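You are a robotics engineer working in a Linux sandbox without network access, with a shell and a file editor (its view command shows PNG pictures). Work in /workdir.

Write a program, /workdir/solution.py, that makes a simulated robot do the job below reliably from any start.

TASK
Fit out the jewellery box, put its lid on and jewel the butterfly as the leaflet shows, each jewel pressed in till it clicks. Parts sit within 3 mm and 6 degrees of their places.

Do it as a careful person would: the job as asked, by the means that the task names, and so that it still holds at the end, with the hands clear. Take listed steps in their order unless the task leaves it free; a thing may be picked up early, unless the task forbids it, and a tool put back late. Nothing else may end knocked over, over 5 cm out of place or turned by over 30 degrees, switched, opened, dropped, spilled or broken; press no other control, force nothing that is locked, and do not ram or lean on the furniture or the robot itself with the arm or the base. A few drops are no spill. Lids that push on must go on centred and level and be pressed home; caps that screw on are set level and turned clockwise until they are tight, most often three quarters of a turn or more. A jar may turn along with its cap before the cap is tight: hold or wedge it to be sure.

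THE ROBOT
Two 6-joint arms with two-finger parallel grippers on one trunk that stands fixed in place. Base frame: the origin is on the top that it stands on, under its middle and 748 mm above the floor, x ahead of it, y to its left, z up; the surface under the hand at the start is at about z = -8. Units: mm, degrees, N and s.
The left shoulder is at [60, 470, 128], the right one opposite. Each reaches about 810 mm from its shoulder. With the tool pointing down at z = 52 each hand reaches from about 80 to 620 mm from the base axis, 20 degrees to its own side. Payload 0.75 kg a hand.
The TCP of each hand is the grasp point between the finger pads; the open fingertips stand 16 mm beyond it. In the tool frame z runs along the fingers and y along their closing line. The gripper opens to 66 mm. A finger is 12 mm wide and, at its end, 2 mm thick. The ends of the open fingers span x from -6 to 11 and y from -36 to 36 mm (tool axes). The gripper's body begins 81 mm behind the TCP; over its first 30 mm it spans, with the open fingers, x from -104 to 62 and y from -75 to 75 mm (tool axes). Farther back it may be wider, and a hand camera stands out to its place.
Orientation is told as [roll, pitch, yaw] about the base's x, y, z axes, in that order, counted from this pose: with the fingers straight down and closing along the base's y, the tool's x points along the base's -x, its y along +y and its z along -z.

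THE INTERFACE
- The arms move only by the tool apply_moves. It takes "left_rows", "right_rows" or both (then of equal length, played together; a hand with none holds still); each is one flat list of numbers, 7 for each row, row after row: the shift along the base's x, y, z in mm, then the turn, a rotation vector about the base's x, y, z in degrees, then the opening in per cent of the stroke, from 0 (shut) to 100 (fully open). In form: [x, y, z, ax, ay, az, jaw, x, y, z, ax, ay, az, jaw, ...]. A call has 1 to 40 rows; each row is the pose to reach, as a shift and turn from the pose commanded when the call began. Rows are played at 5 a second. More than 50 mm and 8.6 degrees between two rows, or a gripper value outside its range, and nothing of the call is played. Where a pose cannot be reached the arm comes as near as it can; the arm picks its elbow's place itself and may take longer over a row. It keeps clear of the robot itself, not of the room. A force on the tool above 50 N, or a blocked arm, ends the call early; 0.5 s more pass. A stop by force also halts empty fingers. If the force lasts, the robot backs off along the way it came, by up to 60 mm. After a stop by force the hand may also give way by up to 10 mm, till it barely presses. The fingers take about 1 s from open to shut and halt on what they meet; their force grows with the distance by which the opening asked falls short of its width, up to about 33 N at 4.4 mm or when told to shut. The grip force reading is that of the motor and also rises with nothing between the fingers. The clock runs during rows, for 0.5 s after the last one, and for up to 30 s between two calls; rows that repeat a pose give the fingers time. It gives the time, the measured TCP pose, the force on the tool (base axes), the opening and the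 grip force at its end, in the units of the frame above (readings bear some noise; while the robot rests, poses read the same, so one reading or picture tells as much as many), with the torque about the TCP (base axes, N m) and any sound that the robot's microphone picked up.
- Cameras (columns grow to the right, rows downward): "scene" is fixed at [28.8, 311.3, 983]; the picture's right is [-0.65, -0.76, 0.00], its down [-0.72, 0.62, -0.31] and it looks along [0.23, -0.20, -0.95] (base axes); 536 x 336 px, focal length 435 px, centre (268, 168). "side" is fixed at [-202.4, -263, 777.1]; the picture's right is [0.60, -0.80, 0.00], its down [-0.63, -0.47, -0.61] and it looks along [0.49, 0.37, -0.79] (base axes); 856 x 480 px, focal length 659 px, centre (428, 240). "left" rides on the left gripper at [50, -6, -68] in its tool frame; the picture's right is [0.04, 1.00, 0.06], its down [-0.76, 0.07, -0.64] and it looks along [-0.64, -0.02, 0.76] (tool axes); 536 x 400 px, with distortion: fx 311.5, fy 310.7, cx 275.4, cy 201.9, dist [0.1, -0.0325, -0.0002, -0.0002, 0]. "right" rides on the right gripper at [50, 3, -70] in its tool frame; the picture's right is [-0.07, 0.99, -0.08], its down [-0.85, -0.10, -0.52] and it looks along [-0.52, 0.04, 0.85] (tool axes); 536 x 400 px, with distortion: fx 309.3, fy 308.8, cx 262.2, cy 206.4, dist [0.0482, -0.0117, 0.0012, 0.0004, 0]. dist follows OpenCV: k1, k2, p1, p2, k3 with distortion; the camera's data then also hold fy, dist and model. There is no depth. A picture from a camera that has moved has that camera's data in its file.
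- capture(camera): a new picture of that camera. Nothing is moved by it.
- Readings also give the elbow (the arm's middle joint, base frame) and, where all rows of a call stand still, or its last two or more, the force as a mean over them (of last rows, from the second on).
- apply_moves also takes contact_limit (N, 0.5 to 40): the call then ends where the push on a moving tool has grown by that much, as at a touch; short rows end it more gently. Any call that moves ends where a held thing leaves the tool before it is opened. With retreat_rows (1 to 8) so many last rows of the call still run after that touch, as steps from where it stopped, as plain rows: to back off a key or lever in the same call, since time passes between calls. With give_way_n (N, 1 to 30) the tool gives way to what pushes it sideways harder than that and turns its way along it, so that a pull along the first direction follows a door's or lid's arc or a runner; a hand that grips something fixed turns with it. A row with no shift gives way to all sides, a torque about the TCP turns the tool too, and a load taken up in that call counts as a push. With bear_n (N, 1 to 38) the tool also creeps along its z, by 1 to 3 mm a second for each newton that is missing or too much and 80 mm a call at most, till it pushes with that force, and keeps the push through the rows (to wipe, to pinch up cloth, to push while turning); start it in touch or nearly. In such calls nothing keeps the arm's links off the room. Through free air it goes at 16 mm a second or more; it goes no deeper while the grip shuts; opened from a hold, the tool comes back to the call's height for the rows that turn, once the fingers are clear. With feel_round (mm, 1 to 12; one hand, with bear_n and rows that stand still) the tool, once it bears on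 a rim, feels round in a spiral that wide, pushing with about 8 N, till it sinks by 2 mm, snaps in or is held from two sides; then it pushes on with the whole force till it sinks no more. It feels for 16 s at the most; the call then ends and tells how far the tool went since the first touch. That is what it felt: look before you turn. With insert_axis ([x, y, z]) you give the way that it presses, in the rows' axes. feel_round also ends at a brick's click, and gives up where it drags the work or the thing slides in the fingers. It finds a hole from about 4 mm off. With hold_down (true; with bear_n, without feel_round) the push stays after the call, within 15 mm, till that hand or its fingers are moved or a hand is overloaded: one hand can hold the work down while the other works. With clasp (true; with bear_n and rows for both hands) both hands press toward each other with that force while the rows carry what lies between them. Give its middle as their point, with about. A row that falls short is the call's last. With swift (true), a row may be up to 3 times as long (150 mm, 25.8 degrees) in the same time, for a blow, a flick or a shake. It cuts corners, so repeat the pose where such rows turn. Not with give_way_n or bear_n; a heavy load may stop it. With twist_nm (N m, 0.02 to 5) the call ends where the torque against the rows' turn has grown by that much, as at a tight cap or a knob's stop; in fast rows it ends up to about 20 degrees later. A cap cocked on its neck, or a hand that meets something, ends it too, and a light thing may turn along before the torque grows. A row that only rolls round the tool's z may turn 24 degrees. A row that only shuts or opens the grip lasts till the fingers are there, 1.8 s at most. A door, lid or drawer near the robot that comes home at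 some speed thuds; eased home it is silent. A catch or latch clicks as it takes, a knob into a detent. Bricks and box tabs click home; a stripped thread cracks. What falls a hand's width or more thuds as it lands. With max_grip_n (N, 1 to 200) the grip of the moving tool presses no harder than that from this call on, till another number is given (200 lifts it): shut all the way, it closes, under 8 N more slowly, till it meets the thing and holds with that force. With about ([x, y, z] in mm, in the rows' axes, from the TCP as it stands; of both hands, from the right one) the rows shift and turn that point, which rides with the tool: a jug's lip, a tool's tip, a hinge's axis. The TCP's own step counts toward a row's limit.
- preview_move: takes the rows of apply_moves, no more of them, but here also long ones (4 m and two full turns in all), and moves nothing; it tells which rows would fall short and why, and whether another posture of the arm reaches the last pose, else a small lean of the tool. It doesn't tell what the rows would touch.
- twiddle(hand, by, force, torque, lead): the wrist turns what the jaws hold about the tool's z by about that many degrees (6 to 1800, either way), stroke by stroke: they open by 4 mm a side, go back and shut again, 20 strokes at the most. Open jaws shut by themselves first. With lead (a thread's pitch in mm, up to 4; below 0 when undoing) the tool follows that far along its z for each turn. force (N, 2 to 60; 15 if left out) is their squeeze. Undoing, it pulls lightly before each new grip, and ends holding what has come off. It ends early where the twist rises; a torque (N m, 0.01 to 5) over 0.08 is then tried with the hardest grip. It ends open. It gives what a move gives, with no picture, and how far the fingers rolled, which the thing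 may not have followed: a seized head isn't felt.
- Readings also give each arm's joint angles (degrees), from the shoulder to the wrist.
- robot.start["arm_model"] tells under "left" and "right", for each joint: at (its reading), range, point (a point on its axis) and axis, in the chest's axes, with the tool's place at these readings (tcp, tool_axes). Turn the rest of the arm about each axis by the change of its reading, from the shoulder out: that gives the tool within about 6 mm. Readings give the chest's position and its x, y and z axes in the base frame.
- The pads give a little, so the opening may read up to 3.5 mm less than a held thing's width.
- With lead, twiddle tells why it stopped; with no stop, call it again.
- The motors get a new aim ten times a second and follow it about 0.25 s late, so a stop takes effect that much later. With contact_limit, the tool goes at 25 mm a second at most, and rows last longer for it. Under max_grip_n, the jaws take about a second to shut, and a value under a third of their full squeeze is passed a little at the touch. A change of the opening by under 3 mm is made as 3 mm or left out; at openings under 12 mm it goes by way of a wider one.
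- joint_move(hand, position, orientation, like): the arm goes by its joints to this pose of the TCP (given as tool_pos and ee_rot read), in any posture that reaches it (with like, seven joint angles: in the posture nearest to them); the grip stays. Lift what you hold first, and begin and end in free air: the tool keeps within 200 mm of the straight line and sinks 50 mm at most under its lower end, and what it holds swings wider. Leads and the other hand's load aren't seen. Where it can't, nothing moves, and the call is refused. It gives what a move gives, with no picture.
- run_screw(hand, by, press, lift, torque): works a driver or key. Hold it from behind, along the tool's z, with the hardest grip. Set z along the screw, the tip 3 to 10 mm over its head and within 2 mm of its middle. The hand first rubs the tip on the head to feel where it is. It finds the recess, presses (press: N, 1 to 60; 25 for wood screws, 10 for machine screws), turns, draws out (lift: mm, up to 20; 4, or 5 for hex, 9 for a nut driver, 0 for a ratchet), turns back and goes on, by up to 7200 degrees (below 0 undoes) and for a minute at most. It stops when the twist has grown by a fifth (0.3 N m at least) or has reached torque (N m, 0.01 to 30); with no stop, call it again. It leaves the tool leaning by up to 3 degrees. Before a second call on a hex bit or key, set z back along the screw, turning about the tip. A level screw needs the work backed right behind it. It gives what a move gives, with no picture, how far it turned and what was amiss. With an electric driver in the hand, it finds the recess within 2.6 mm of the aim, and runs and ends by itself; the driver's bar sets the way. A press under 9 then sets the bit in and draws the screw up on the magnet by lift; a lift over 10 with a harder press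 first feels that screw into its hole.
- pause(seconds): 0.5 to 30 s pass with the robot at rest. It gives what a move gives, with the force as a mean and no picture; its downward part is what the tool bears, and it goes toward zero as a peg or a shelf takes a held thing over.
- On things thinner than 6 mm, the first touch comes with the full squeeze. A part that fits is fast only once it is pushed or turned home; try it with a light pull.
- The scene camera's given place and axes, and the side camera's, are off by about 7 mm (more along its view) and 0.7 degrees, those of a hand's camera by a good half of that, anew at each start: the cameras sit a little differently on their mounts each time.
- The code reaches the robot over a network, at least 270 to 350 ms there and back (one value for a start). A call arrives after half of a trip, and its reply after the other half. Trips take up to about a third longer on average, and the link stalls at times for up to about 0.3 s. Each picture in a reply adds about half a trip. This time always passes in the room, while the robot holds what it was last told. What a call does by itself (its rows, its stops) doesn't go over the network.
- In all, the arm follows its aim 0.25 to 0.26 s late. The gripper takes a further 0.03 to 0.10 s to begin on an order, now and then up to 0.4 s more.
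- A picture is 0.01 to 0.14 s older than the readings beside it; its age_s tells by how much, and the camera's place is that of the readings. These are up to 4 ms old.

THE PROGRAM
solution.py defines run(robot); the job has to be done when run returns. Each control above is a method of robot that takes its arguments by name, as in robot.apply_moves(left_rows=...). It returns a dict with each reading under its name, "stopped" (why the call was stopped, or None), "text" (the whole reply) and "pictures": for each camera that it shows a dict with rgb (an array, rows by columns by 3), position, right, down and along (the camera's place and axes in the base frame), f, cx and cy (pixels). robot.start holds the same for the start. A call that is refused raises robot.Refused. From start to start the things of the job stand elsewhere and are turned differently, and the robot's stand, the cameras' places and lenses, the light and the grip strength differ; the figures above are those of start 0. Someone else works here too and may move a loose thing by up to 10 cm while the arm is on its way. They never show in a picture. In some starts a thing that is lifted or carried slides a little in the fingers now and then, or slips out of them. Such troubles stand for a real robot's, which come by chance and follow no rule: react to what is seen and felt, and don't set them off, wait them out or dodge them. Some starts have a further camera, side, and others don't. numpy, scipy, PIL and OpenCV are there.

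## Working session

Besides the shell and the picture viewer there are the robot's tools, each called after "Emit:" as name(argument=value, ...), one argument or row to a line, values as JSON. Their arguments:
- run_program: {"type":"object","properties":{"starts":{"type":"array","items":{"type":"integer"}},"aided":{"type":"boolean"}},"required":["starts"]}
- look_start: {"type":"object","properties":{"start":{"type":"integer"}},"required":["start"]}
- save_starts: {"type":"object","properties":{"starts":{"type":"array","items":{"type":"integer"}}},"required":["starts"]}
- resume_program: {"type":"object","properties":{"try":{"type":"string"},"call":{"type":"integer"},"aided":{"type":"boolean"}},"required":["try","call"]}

Start 0 reads:
time_s: 0.0
left_tool_pos: [337.3, 102.5, 215.9]
left_ee_rot: [0.6, 0.6, -0.3]
left_wrist_force: [-0.4, 0.9, -0.5]
left_ft_torque: [0.03, 0.0, 0.01]
left_finger_gap: 66.0
left_grasp_force: 0.0
left_joint angles: [52.9, 21.4, 0.0, 62.8, 0.1, 96.6, 52.6]
left_elbow: [158.9, 337.8, 386.1]
right_tool_pos: [317.4, -152.0, 215.8]
right_ee_rot: [-0.7, 0.5, 0.3]
right_wrist_force: [-1.0, -0.6, 0.3]
right_ft_torque: [0.03, -0.02, 0.02]
right_finger_gap: 66.0
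right_grasp_force: 0.1
right_joint angles: [51.0, 10.4, 0.0, 79.0, 0.0, 91.5, 50.6]
right_elbow: [131.0, -382.0, 412.0]
chest position: [0.1, -0.3, 128.2]
chest axes: [[1.0, -0.0003, 0.0], [0.0003, 1.0, 0.0], [0.0, 0.0, 1.0]]
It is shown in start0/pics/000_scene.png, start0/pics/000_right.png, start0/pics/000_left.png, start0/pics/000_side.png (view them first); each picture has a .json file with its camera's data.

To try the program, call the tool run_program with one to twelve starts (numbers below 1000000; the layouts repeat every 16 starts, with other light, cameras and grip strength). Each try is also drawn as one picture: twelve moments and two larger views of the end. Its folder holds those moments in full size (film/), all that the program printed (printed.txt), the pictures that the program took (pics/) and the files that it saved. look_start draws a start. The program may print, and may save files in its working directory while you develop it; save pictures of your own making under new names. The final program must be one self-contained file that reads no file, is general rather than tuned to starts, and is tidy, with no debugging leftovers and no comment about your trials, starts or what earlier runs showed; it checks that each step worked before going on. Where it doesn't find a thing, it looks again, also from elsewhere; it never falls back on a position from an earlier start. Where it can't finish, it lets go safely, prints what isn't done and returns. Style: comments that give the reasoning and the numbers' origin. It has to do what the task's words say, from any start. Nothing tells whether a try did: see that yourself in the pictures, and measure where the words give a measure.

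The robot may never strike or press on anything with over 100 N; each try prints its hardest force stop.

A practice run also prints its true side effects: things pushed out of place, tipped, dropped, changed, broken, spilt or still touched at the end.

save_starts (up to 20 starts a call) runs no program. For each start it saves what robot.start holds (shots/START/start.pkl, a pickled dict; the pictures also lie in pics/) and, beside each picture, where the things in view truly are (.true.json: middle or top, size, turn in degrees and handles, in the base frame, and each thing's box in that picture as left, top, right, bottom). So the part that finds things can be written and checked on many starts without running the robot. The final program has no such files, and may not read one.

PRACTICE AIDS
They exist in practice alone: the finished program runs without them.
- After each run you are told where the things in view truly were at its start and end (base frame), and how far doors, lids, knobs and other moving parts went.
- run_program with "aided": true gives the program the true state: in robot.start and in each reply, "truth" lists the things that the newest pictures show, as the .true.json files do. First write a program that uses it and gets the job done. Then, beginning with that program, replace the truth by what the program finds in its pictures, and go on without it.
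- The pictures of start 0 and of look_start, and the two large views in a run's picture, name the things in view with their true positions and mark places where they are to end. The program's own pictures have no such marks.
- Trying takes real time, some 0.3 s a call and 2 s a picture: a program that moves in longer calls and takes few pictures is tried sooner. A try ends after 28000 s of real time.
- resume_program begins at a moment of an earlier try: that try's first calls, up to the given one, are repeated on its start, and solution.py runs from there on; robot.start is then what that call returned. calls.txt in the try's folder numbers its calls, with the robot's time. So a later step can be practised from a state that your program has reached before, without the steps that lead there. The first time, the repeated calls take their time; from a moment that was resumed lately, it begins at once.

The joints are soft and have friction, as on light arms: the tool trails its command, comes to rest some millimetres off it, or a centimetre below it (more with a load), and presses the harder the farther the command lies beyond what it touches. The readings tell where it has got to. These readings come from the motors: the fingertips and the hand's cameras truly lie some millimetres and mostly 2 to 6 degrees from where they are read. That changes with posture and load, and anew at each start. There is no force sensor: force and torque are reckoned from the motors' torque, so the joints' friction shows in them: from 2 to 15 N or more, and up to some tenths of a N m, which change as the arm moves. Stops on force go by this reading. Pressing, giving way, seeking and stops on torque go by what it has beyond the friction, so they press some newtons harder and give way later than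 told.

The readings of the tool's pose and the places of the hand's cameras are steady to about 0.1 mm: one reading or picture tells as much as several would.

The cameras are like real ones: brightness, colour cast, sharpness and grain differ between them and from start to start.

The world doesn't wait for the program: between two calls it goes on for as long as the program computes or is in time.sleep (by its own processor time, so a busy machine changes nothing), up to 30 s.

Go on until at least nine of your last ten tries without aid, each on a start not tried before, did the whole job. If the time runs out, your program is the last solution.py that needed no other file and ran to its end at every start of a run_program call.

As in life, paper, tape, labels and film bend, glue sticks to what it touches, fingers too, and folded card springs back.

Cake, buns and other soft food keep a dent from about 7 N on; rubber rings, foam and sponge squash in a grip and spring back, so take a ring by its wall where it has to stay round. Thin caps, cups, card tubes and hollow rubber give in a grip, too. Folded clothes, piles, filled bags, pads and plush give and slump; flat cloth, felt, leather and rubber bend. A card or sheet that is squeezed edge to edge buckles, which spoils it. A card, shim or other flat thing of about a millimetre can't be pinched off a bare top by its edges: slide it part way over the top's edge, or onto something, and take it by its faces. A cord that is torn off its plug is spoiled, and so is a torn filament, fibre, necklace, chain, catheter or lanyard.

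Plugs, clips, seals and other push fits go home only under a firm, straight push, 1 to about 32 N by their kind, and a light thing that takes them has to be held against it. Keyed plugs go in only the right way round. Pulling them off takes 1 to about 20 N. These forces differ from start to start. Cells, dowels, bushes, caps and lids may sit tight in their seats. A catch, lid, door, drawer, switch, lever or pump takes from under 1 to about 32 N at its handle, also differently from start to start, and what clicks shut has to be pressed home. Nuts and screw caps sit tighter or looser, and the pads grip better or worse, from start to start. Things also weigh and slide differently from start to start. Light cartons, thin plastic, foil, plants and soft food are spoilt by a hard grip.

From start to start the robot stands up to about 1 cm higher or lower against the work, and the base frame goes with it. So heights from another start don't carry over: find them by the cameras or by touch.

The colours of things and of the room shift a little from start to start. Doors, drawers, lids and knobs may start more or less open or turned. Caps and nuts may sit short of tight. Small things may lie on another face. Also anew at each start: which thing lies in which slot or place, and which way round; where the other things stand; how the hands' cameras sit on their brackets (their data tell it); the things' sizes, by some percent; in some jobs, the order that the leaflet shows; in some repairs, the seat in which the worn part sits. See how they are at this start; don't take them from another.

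```bash
cd /workdir && ls -laR . | head -50 && cat start0/pics/*.json; nproc; free -g; python3 -c "import cv2, numpy, scipy; print(cv2.__version__, numpy.__version__, scipy.__version__)"
```

```text
.:
total 16
drwxr-xr-x  4 agent agent 4096 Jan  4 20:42 .
drwxr-xr-x 22 root  root  4096 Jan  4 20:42 ..
drwxr-xr-x  2 agent agent 4096 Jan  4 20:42 pics
drwxr-xr-x  3 agent agent 4096 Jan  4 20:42 start0

./pics:
total 8
drwxr-xr-x 2 agent agent 4096 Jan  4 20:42 .
drwxr-xr-x 4 agent agent 4096 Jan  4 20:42 ..

./start0:
total 12
drwxr-xr-x 3 agent agent 4096 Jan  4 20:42 .
drwxr-xr-x 4 agent agent 4096 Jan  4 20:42 ..
drwxr-xr-x 2 agent agent 4096 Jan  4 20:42 pics

./start0/pics:
total 1492
drwxr-xr-x 2 agent agent   4096 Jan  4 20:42 .
drwxr-xr-x 3 agent agent   4096 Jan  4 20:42 ..
-rw-r--r-- 1 agent agent    271 Jan  1  1970 000_left.json
-rw-r--r-- 1 agent agent 306906 Jan  1  1970 000_left.png
-rw-r--r-- 1 agent agent    274 Jan  1  1970 000_right.json
-rw-r--r-- 1 agent agent 265541 Jan  1  1970 000_right.png
-rw-r--r-- 1 agent agent    194 Jan  1  1970 000_scene.json
-rw-r--r-- 1 agent agent 294129 Jan  1  1970 000_scene.png
-rw-r--r-- 1 agent agent    194 Jan  1  1970 000_side.json
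-rw-r--r-- 1 agent agent 631546 Jan  1  1970 000_side.png
{"position": [288.3, 96.1, 286.4], "right": [-0.0325, 0.9981, -0.0515], "down": [0.7718, 0.0578, 0.6331], "along": [0.635, -0.0192, -0.7723], "f": 311.5, "cx": 275.4, "cy": 201.9, "fy": 310.7, "dist": [0.1, -0.0325, -0.0002, -0.0002, 0], "model": "radial", "age_s": 0.05}{"position": [268.6, -148.1, 286.7], "right": [0.0644, 0.9953, 0.0712], "down": [0.8541, -0.0919, 0.5119], "along": [0.5161, 0.0278, -0.8561], "f": 309.3, "cx": 262.2, "cy": 206.4, "fy": 308.8, "dist": [0.0482, -0.0117, 0.0012, 0.0004, 0], "model": "radial", "age_s": 0.038}{"position": [28.8, 311.3, 983.0], "right": [-0.6479, -0.7617, 0.0], "down": [-0.725, 0.6166, -0.3069], "along": [0.2338, -0.1989, -0.9517], "f": 435.2, "cx": 268.0, "cy": 168.0, "age_s": 0.083}{"position": [-202.4, -263.0, 777.1], "right": [0.602, -0.7985, 0.0], "down": [-0.6298, -0.4747, -0.6149], "along": [0.491, 0.3701, -0.7886], "f": 659.4, "cx": 428.0, "cy": 240.0, "age_s": 0.05}2
               total        used        free      shared  buff/cache   available
Mem:               3           0           3           0           0           3
Swap:              0           0           0
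4.12.0 2.3.5 1.16.1
```

View /workdir/start0/pics/000_scene.png

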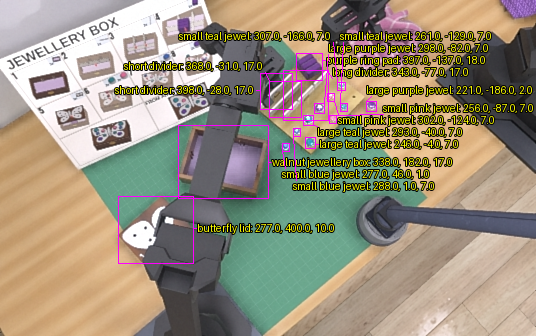

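View /workdir/start0/pics/000_right.png

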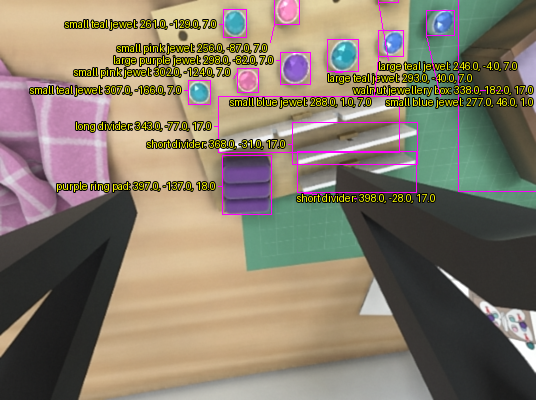

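View /workdir/start0/pics/000_left.png

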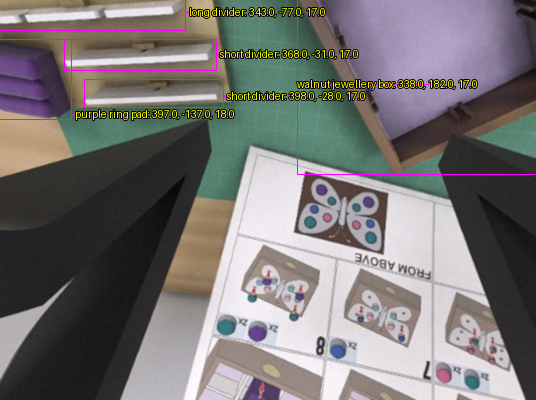

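View /workdir/start0/pics/000_side.png

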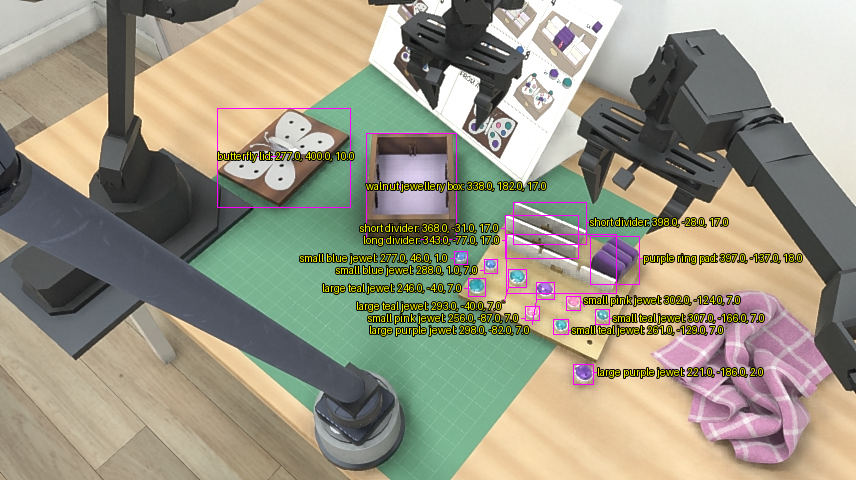

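Emit:
save_starts(
  starts=[0,1,2,3,4,5,6,7,8,9,10,11,12,13,14,15,16,17,18,19],
)

```text
shots/0: start.pkl, pics/000_scene.true.json, pics/000_right.true.json, pics/000_left.true.json, pics/000_side.true.json
shots/1: start.pkl, pics/000_scene.true.json, pics/000_right.true.json, pics/000_left.true.json, pics/000_side.true.json
shots/2: start.pkl, pics/000_scene.true.json, pics/000_right.true.json, pics/000_left.true.json, pics/000_side.true.json
shots/3: start.pkl, pics/000_scene.true.json, pics/000_right.true.json, pics/000_left.true.json, pics/000_side.true.json
shots/4: start.pkl, pics/000_scene.true.json, pics/000_right.true.json, pics/000_left.true.json, pics/000_side.true.json
shots/5: start.pkl, pics/000_scene.true.json, pics/000_right.true.json, pics/000_left.true.json, pics/000_side.true.json
shots/6: start.pkl, pics/000_scene.true.json, pics/000_right.true.json, pics/000_left.true.json, pics/000_side.true.json
shots/7: start.pkl, pics/000_scene.true.json, pics/000_right.true.json, pics/000_left.true.json, pics/000_side.true.json
shots/8: start.pkl, pics/000_scene.true.json, pics/000_right.true.json, pics/000_left.true.json, pics/000_side.true.json
shots/9: start.pkl, pics/000_scene.true.json, pics/000_right.true.json, pics/000_left.true.json, pics/000_side.true.json
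shots/10: start.pkl, pics/000_scene.true.json, pics/000_right.true.json, pics/000_left.true.json, pics/000_side.true.json
shots/11: start.pkl, pics/000_scene.true.json, pics/000_right.true.json, pics/000_left.true.json, pics/000_side.true.json
shots/12: start.pkl, pics/000_scene.true.json, pics/000_right.true.json, pics/000_left.true.json, pics/000_side.true.json
shots/13: start.pkl, pics/000_scene.true.json, pics/000_right.true.json, pics/000_left.true.json, pics/000_side.true.json
shots/14: start.pkl, pics/000_scene.true.json, pics/000_right.true.json, pics/000_left.true.json, pics/000_side.true.json
shots/15: start.pkl, pics/000_scene.true.json, pics/000_right.true.json, pics/000_left.true.json, pics/000_side.true.json
shots/16: start.pkl, pics/000_scene.true.json, pics/000_right.true.json, pics/000_left.true.json, pics/000_side.true.json
shots/17: start.pkl, pics/000_scene.true.json, pics/000_right.true.json, pics/000_left.true.json, pics/000_side.true.json
shots/18: start.pkl, pics/000_scene.true.json, pics/000_right.true.json, pics/000_left.true.json, pics/000_side.true.json
shots/19: start.pkl, pics/000_scene.true.json, pics/000_right.true.json, pics/000_left.true.json, pics/000_side.true.json
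```

```bash
cd /workdir && ls -R shots | head -60
```

```text
shots:
0
1
10
11
12
13
14
15
16
17
18
19
2
3
4
5
6
7
8
9

shots/0:
pics
start.pkl

shots/0/pics:
000_left.json
000_left.png
000_left.true.json
000_right.json
000_right.png
000_right.true.json
000_scene.json
000_scene.png
000_scene.true.json
000_side.json
000_side.png
000_side.true.json

shots/1:
pics
start.pkl

shots/1/pics:
000_left.json
000_left.png
000_left.true.json
000_right.json
000_right.png
000_right.true.json
000_scene.json
000_scene.png
000_scene.true.json
000_side.json
000_side.png
000_side.true.json

shots/10:
pics
```

```bash
cd /workdir && cat shots/0/pics/000_scene.true.json; echo; python3 -c "
import pickle
d=pickle.load(open('shots/0/start.pkl','rb'))
for k,v in d.items():
    if k=='pictures':
        for c,p in v.items(): print(c,{kk:(vv if kk!='rgb' else vv.shape) for kk,vv in p.items()})
    else: print(k,':',v)
"
```

```text
{"time_s": 0.0, "things": [{"name": "walnut jewellery box", "centre": [338.0, 182.0, 17.0], "size": [180.0, 130.0, 50.0], "yaw": -143.0, "tilt": 0, "foot_top_z": [-8.0, 42.0], "box": [178, 125, 268, 198]}, {"name": "butterfly lid", "centre": [277.0, 400.0, 10.0], "size": [180.0, 130.0, 37.0], "yaw": 4.0, "tilt": 0, "foot_top_z": [-8.0, 29.0], "box": [118, 196, 193, 263]}, {"name": "long divider", "centre": [343.0, -77.0, 17.0], "size": [161.0, 4.0, 28.0], "yaw": 97.0, "tilt": 0, "foot_top_z": [3.0, 31.0], "box": [283, 70, 328, 120]}, {"name": "short divider", "centre": [368.0, -31.0, 17.0], "size": [111.0, 4.0, 28.0], "yaw": 97.0, "tilt": 0, "foot_top_z": [3.0, 31.0], "box": [269, 81, 301, 117]}, {"name": "short divider", "centre": [398.0, -28.0, 17.0], "size": [111.0, 4.0, 28.0], "yaw": 97.0, "tilt": 0, "foot_top_z": [3.0, 31.0], "box": [260, 73, 292, 109]}, {"name":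 "purple ring pad", "centre": [397.0, -137.0, 18.0], "size": [45.0, 50.0, 31.0], "yaw": -96.0, "tilt": 0, "foot_top_z": [3.0, 34.0], "box": [296, 53, 322, 80]}, {"name": "large teal jewel", "centre": [246.0, -4.0, 7.0], "size": [24.0, 24.0, 21.0], "yaw": 81.0, "tilt": 0, "foot_top_z": [-3.0, 18.0], "box": [305, 137, 315, 148]}, {"name": "large teal jewel", "centre": [293.0, -40.0, 7.0], "size": [24.0, 24.0, 21.0], "yaw": 119.0, "tilt": 0, "foot_top_z": [-3.0, 18.0], "box": [303, 115, 313, 125]}, {"name": "small pink jewel", "centre": [302.0, -124.0, 7.0], "size": [18.0, 18.0, 20.0], "yaw": -120.0, "tilt": 0, "foot_top_z": [-3.0, 16.0], "box": [327, 93, 334, 101]}, {"name": "small pink jewel", "centre": [256.0, -87.0, 7.0], "size": [18.0, 18.0, 20.0], "yaw": -37.0, "tilt": 0, "foot_top_z": [-3.0, 16.0], "box": [329, 115, 336, 123]}, {"name": "small blue jewel", "centre": [277.0, 46.0, 1.0], "size": [18.0, 18.0, 20.0], "yaw": -121.0, "tilt": 0, "foot_top_z": [-8.0, 11.0], "box": [282, 143, 289, 151]}, {"name": "small blue jewel", "centre": [288.0, 1.0, 7.0], "size": [18.0, 18.0, 20.0], "yaw": -81.0, "tilt": 0, "foot_top_z": [-3.0, 16.0], "box": [293, 128, 300, 136]}, {"name": "large purple jewel", "centre": [221.0, -186.0, 2.0], "size": [24.0, 24.0, 21.0], "yaw": 109.0, "tilt": 0, "foot_top_z": [-8.0, 12.0], "box": [366, 101, 376, 111]}, {"name": "large purple jewel", "centre": [298.0, -82.0, 7.0], "size": [24.0, 24.0, 21.0], "yaw": -164.0, "tilt": 0, "foot_top_z": [-3.0, 18.0], "box": [314, 103, 324, 113]}, {"name": "small teal jewel", "centre": [261.0, -129.0, 7.0], "size": [18.0, 18.0, 20.0], "yaw": -123.0, "tilt": 0, "foot_top_z": [-3.0, 16.0], "box": [340, 103, 347, 111]}, {"name": "small teal jewel", "centre": [307.0, -166.0, 7.0], "size": [18.0, 18.0, 20.0], "yaw":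 -96.0, "tilt": 0, "foot_top_z": [-3.0, 16.0], "box": [337, 82, 345, 90]}]}
stopped : None
text : time_s: 0.0
left_tool_pos: [337.3, 102.5, 215.9]
left_ee_rot: [0.6, 0.6, -0.3]
left_wrist_force: [-0.4, 0.9, -0.5]
left_ft_torque: [0.03, 0.0, 0.01]
left_finger_gap: 66.0
left_grasp_force: 0.0
left_joint angles: [52.9, 21.4, 0.0, 62.8, 0.1, 96.6, 52.6]
left_elbow: [158.9, 337.8, 386.1]
right_tool_pos: [317.4, -152.0, 215.8]
right_ee_rot: [-0.7, 0.5, 0.3]
right_wrist_force: [-1.0, -0.6, 0.3]
right_ft_torque: [0.03, -0.02, 0.02]
right_finger_gap: 66.0
right_grasp_force: 0.1
right_joint angles: [51.0, 10.4, 0.0, 79.0, 0.0, 91.5, 50.6]
right_elbow: [131.0, -382.0, 412.0]
chest position: [0.1, -0.3, 128.2]
chest axes: [[1.0, -0.0003, 0.0], [0.0003, 1.0, 0.0], [0.0, 0.0, 1.0]]
time_s : 0.0
left_tool_pos : [337.3, 102.5, 215.9]
left_ee_rot : [0.6, 0.6, -0.3]
left_wrist_force : [-0.4, 0.9, -0.5]
left_ft_torque : [0.03, 0.0, 0.01]
left_finger_gap : 66.0
left_grasp_force : 0.0
left_joint angles : [52.9, 21.4, 0.0, 62.8, 0.1, 96.6, 52.6]
left_elbow : [158.9, 337.8, 386.1]
right_tool_pos : [317.4, -152.0, 215.8]
right_ee_rot : [-0.7, 0.5, 0.3]
right_wrist_force : [-1.0, -0.6, 0.3]
right_ft_torque : [0.03, -0.02, 0.02]
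right_finger_gap : 66.0
right_grasp_force : 0.1
right_joint angles : [51.0, 10.4, 0.0, 79.0, 0.0, 91.5, 50.6]
right_elbow : [131.0, -382.0, 412.0]
chest position : [0.1, -0.3, 128.2]
chest axes : [[1.0, -0.0003, 0.0], [0.0003, 1.0, 0.0], [0.0, 0.0, 1.0]]
scene {'position': array([ 28.8, 311.3, 983. ]), 'right': array([-0.6479, -0.7617,  0.    ]), 'down': array([-0.725 ,  0.6166, -0.3069]), 'along': array([ 0.2338, -0.1989, -0.9517]), 'f': 435.2, 'cx': 268.0, 'cy': 168.0, 'age_s': 0.083, 'rgb': (336, 536, 3)}
right {'position': array([ 268.6, -148.1,  286.7]), 'right': array([0.0644, 0.9953, 0.0712]), 'down': array([ 0.8541, -0.0919,  0.5119]), 'along': array([ 0.5161,  0.0278, -0.8561]), 'f': 309.3, 'cx': 262.2, 'cy': 206.4, 'fy': 308.8, 'dist': array([ 0.0482, -0.0117,  0.0012,  0.0004,  0.    ]), 'model': 'radial', 'age_s': 0.038, 'rgb': (400, 536, 3)}
left {'position': array([288.3,  96.1, 286.4]), 'right': array([-0.0325,  0.9981, -0.0515]), 'down': array([0.7718, 0.0578, 0.6331]), 'along': array([ 0.635 , -0.0192, -0.7723]), 'f': 311.5, 'cx': 275.4, 'cy': 201.9, 'fy': 310.7, 'dist': array([ 0.1   , -0.0325, -0.0002, -0.0002,  0.    ]), 'model': 'radial', 'age_s': 0.05, 'rgb': (400, 536, 3)}
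side {'position': array([-202.4, -263. ,  777.1]), 'right': array([ 0.602 , -0.7985,  0.    ]), 'down': array([-0.6298, -0.4747, -0.6149]), 'along': array([ 0.491 ,  0.3701, -0.7886]), 'f': 659.4, 'cx': 428.0, 'cy': 240.0, 'age_s': 0.05, 'rgb': (480, 856, 3)}
arm_model : {'left': {'at': [52.92, 21.4, 0.0, 62.84, 0.1, 96.62, 52.59], 'range': [[-175.0, 175.0], [-104.0, 70.0], [0.0, 0.0], [2.0, 178.0], [-175.0, 175.0], [-105.0, 126.0], [-175.0, 175.0]], 'point': [[60.0, 470.0, -48.0], [60.0, 470.0, 0.0], [60.0, 470.0, 0.0], [159.4, 338.4, 257.6], [279.4, 179.7, 277.7], [339.4, 100.3, 287.8], [338.3, 101.4, 183.0]], 'axis': [[0.0, 0.0, -1.0], [0.7978, 0.6029, 0.0], [0.0, 0.0, 0.0], [0.7978, 0.6029, 0.0], [-0.5998, 0.7938, -0.1004], [0.7979, 0.6027, -0.0018], [0.0104, -0.0108, 0.9999]], 'slides': [False, False, False, False, False, False, False], 'tcp': [337.4, 102.5, 88.0], 'tool_axes': [[-0.9999, 0.0051, 0.0096], [0.0052, 0.9999, 0.0108], [-0.0096, 0.0108, -0.9999]]}, 'right': {'at': [51.02, 10.38, 0.0, 79.03, -0.02, 91.52, 50.62], 'range': [[-175.0, 175.0], [-104.0, 70.0], [0.0, 0.0], [2.0, 178.0], [-175.0, 175.0], [-105.0, 126.0], [-175.0, 175.0]], 'point': [[60.0, -470.0, -48.0], [60.0, -470.0, 0.0], [60.0, -470.0, 0.0], [130.8, -382.5, 284.4], [256.6, -227.0, 286.5], [319.5, -149.3, 287.5], [318.5, -150.6, 182.7]], 'axis': [[0.0, 0.0, 1.0], [-0.7774, 0.629, 0.0], [0.0, 0.0, 0.0], [-0.7774, 0.629, 0.0], [0.629, 0.7773, 0.0103], [-0.7774, 0.629, -0.0004], [-0.01, -0.0129, -0.9999]], 'slides': [False, False, False, False, False, False, False], 'tcp': [317.6, -151.8, 87.8], 'tool_axes': [[-0.9999, -0.0062, 0.0093], [-0.0063, 0.9999, -0.0129], [-0.0092, -0.0129, -0.9999]]}}
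```

```bash
cd /workdir && mkdir -p v && python3 -c "
import cv2,numpy as np
for g in range(2):
  ims=[]
  for s in range(g*9,g*9+9):
    im=cv2.imread(f'shots/{s}/pics/000_scene.png'); print(s,im.shape, open(f'shots/{s}/pics/000_scene.json').read())
    im=cv2.resize(im,(536,336))
    cv2.putText(im,str(s),(5,330),0,0.8,(0,0,255),2)
    ims.append(im)
  cv2.imwrite(f'v/scenes{g}.png',np.vstack([np.hstack(ims[i*3:i*3+3]) for i in range(3)]))
"
```

```text
0 (336, 536, 3) {"position": [28.8, 311.3, 983.0], "right": [-0.6479, -0.7617, 0.0], "down": [-0.725, 0.6166, -0.3069], "along": [0.2338, -0.1989, -0.9517], "f": 435.2, "cx": 268.0, "cy": 168.0, "age_s": 0.083}
1 (336, 536, 3) {"position": [-9.8, 175.2, 1365.6], "right": [-0.2739, -0.9618, 0.0], "down": [-0.9392, 0.2675, -0.2154], "along": [0.2071, -0.059, -0.9765], "f": 461.6, "cx": 268.0, "cy": 168.0, "age_s": 0.101}
2 (336, 536, 3) {"position": [-115.2, 199.4, 982.9], "right": [-0.3878, -0.9217, 0.0], "down": [-0.8495, 0.3574, -0.3881], "along": [0.3577, -0.1505, -0.9216], "f": 461.6, "cx": 268.0, "cy": 168.0, "age_s": 0.104}
3 (336, 536, 3) {"position": [167.6, -820.4, 515.3], "right": [0.9999, -0.0172, 0.0], "down": [-0.0082, -0.4795, -0.8775], "along": [0.0151, 0.8774, -0.4796], "f": 404.8, "cx": 268.0, "cy": 168.0, "age_s": 0.028}
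4 (336, 536, 3) {"position": [49.4, 320.1, 1080.2], "right": [-0.3911, -0.9204, 0.0], "down": [-0.8998, 0.3823, -0.2104], "along": [0.1936, -0.0823, -0.9776], "f": 461.6, "cx": 268.0, "cy": 168.0, "age_s": 0.088}
5 (336, 536, 3) {"position": [340.9, -70.5, 1127.6], "right": [0.1528, 0.9883, 0.0], "down": [0.9784, -0.1512, -0.1412], "along": [-0.1396, 0.0216, -0.99], "f": 445.8, "cx": 268.0, "cy": 168.0, "age_s": 0.034}
6 (336, 536, 3) {"position": [-13.1, 186.2, 1040.4], "right": [-0.3665, -0.9304, 0.0], "down": [-0.886, 0.349, -0.3052], "along": [0.2839, -0.1118, -0.9523], "f": 461.6, "cx": 268.0, "cy": 168.0, "age_s": 0.093}
7 (336, 536, 3) {"position": [88.9, -50.3, 1041.3], "right": [0.7997, -0.6004, 0.0], "down": [-0.5859, -0.7803, -0.2186], "along": [0.1313, 0.1748, -0.9758], "f": 430.6, "cx": 268.0, "cy": 168.0, "age_s": 0.096}
8 (336, 536, 3) {"position": [61.0, 224.4, 1055.6], "right": [-0.6536, -0.7569, 0.0], "down": [-0.7414, 0.6402, -0.2012], "along": [0.1523, -0.1315, -0.9796], "f": 429.1, "cx": 268.0, "cy": 168.0, "age_s": 0.067}
9 (336, 536, 3) {"position": [57.7, 143.3, 995.8], "right": [-0.3681, -0.9298, 0.0], "down": [-0.8939, 0.3539, -0.2752], "along": [0.2559, -0.1013, -0.9614], "f": 461.6, "cx": 268.0, "cy": 168.0, "age_s": 0.025}
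10 (336, 536, 3) {"position": [-84.6, 238.9, 1003.3], "right": [-0.6827, -0.7307, 0.0], "down": [-0.6859, 0.6408, -0.345], "along": [0.2521, -0.2355, -0.9386], "f": 461.6, "cx": 268.0, "cy": 168.0, "age_s": 0.049}
11 (336, 536, 3) {"position": [112.5, 186.6, 1030.4], "right": [-0.6697, -0.7426, 0.0], "down": [-0.7322, 0.6604, -0.1668], "along": [0.1239, -0.1117, -0.986], "f": 451.7, "cx": 268.0, "cy": 168.0, "age_s": 0.13}
12 (336, 536, 3) {"position": [80.6, -59.5, 1018.1], "right": [0.3937, -0.9192, 0.0], "down": [-0.9068, -0.3883, -0.1642], "along": [0.1509, 0.0646, -0.9864], "f": 405.4, "cx": 268.0, "cy": 168.0, "age_s": 0.025}
13 (336, 536, 3) {"position": [102.2, 212.7, 1064.5], "right": [-0.8072, -0.5903, 0.0], "down": [-0.5755, 0.7869, -0.2228], "along": [0.1315, -0.1799, -0.9749], "f": 438.4, "cx": 268.0, "cy": 168.0, "age_s": 0.021}
14 (336, 536, 3) {"position": [101.1, 274.7, 1060.6], "right": [-0.5871, -0.8095, 0.0], "down": [-0.8, 0.5803, -0.1526], "along": [0.1235, -0.0896, -0.9883], "f": 461.6, "cx": 268.0, "cy": 168.0, "age_s": 0.027}
15 (336, 536, 3) {"position": [18.7, 338.9, 1032.2], "right": [-0.6751, -0.7378, 0.0], "down": [-0.6817, 0.6237, -0.3824], "along": [0.2821, -0.2581, -0.924], "f": 461.6, "cx": 268.0, "cy": 168.0, "age_s": 0.021}
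16 (336, 536, 3) {"position": [7.1, 263.3, 985.6], "right": [-0.5253, -0.8509, 0.0], "down": [-0.7982, 0.4927, -0.3466], "along": [0.2949, -0.1821, -0.938], "f": 461.6, "cx": 268.0, "cy": 168.0, "age_s": 0.11}
17 (336, 536, 3) {"position": [-94.4, 324.4, 1330.1], "right": [-0.5386, -0.8426, 0.0], "down": [-0.7937, 0.5073, -0.3356], "along": [0.2828, -0.1807, -0.942], "f": 461.6, "cx": 268.0, "cy": 168.0, "age_s": 0.123}
```

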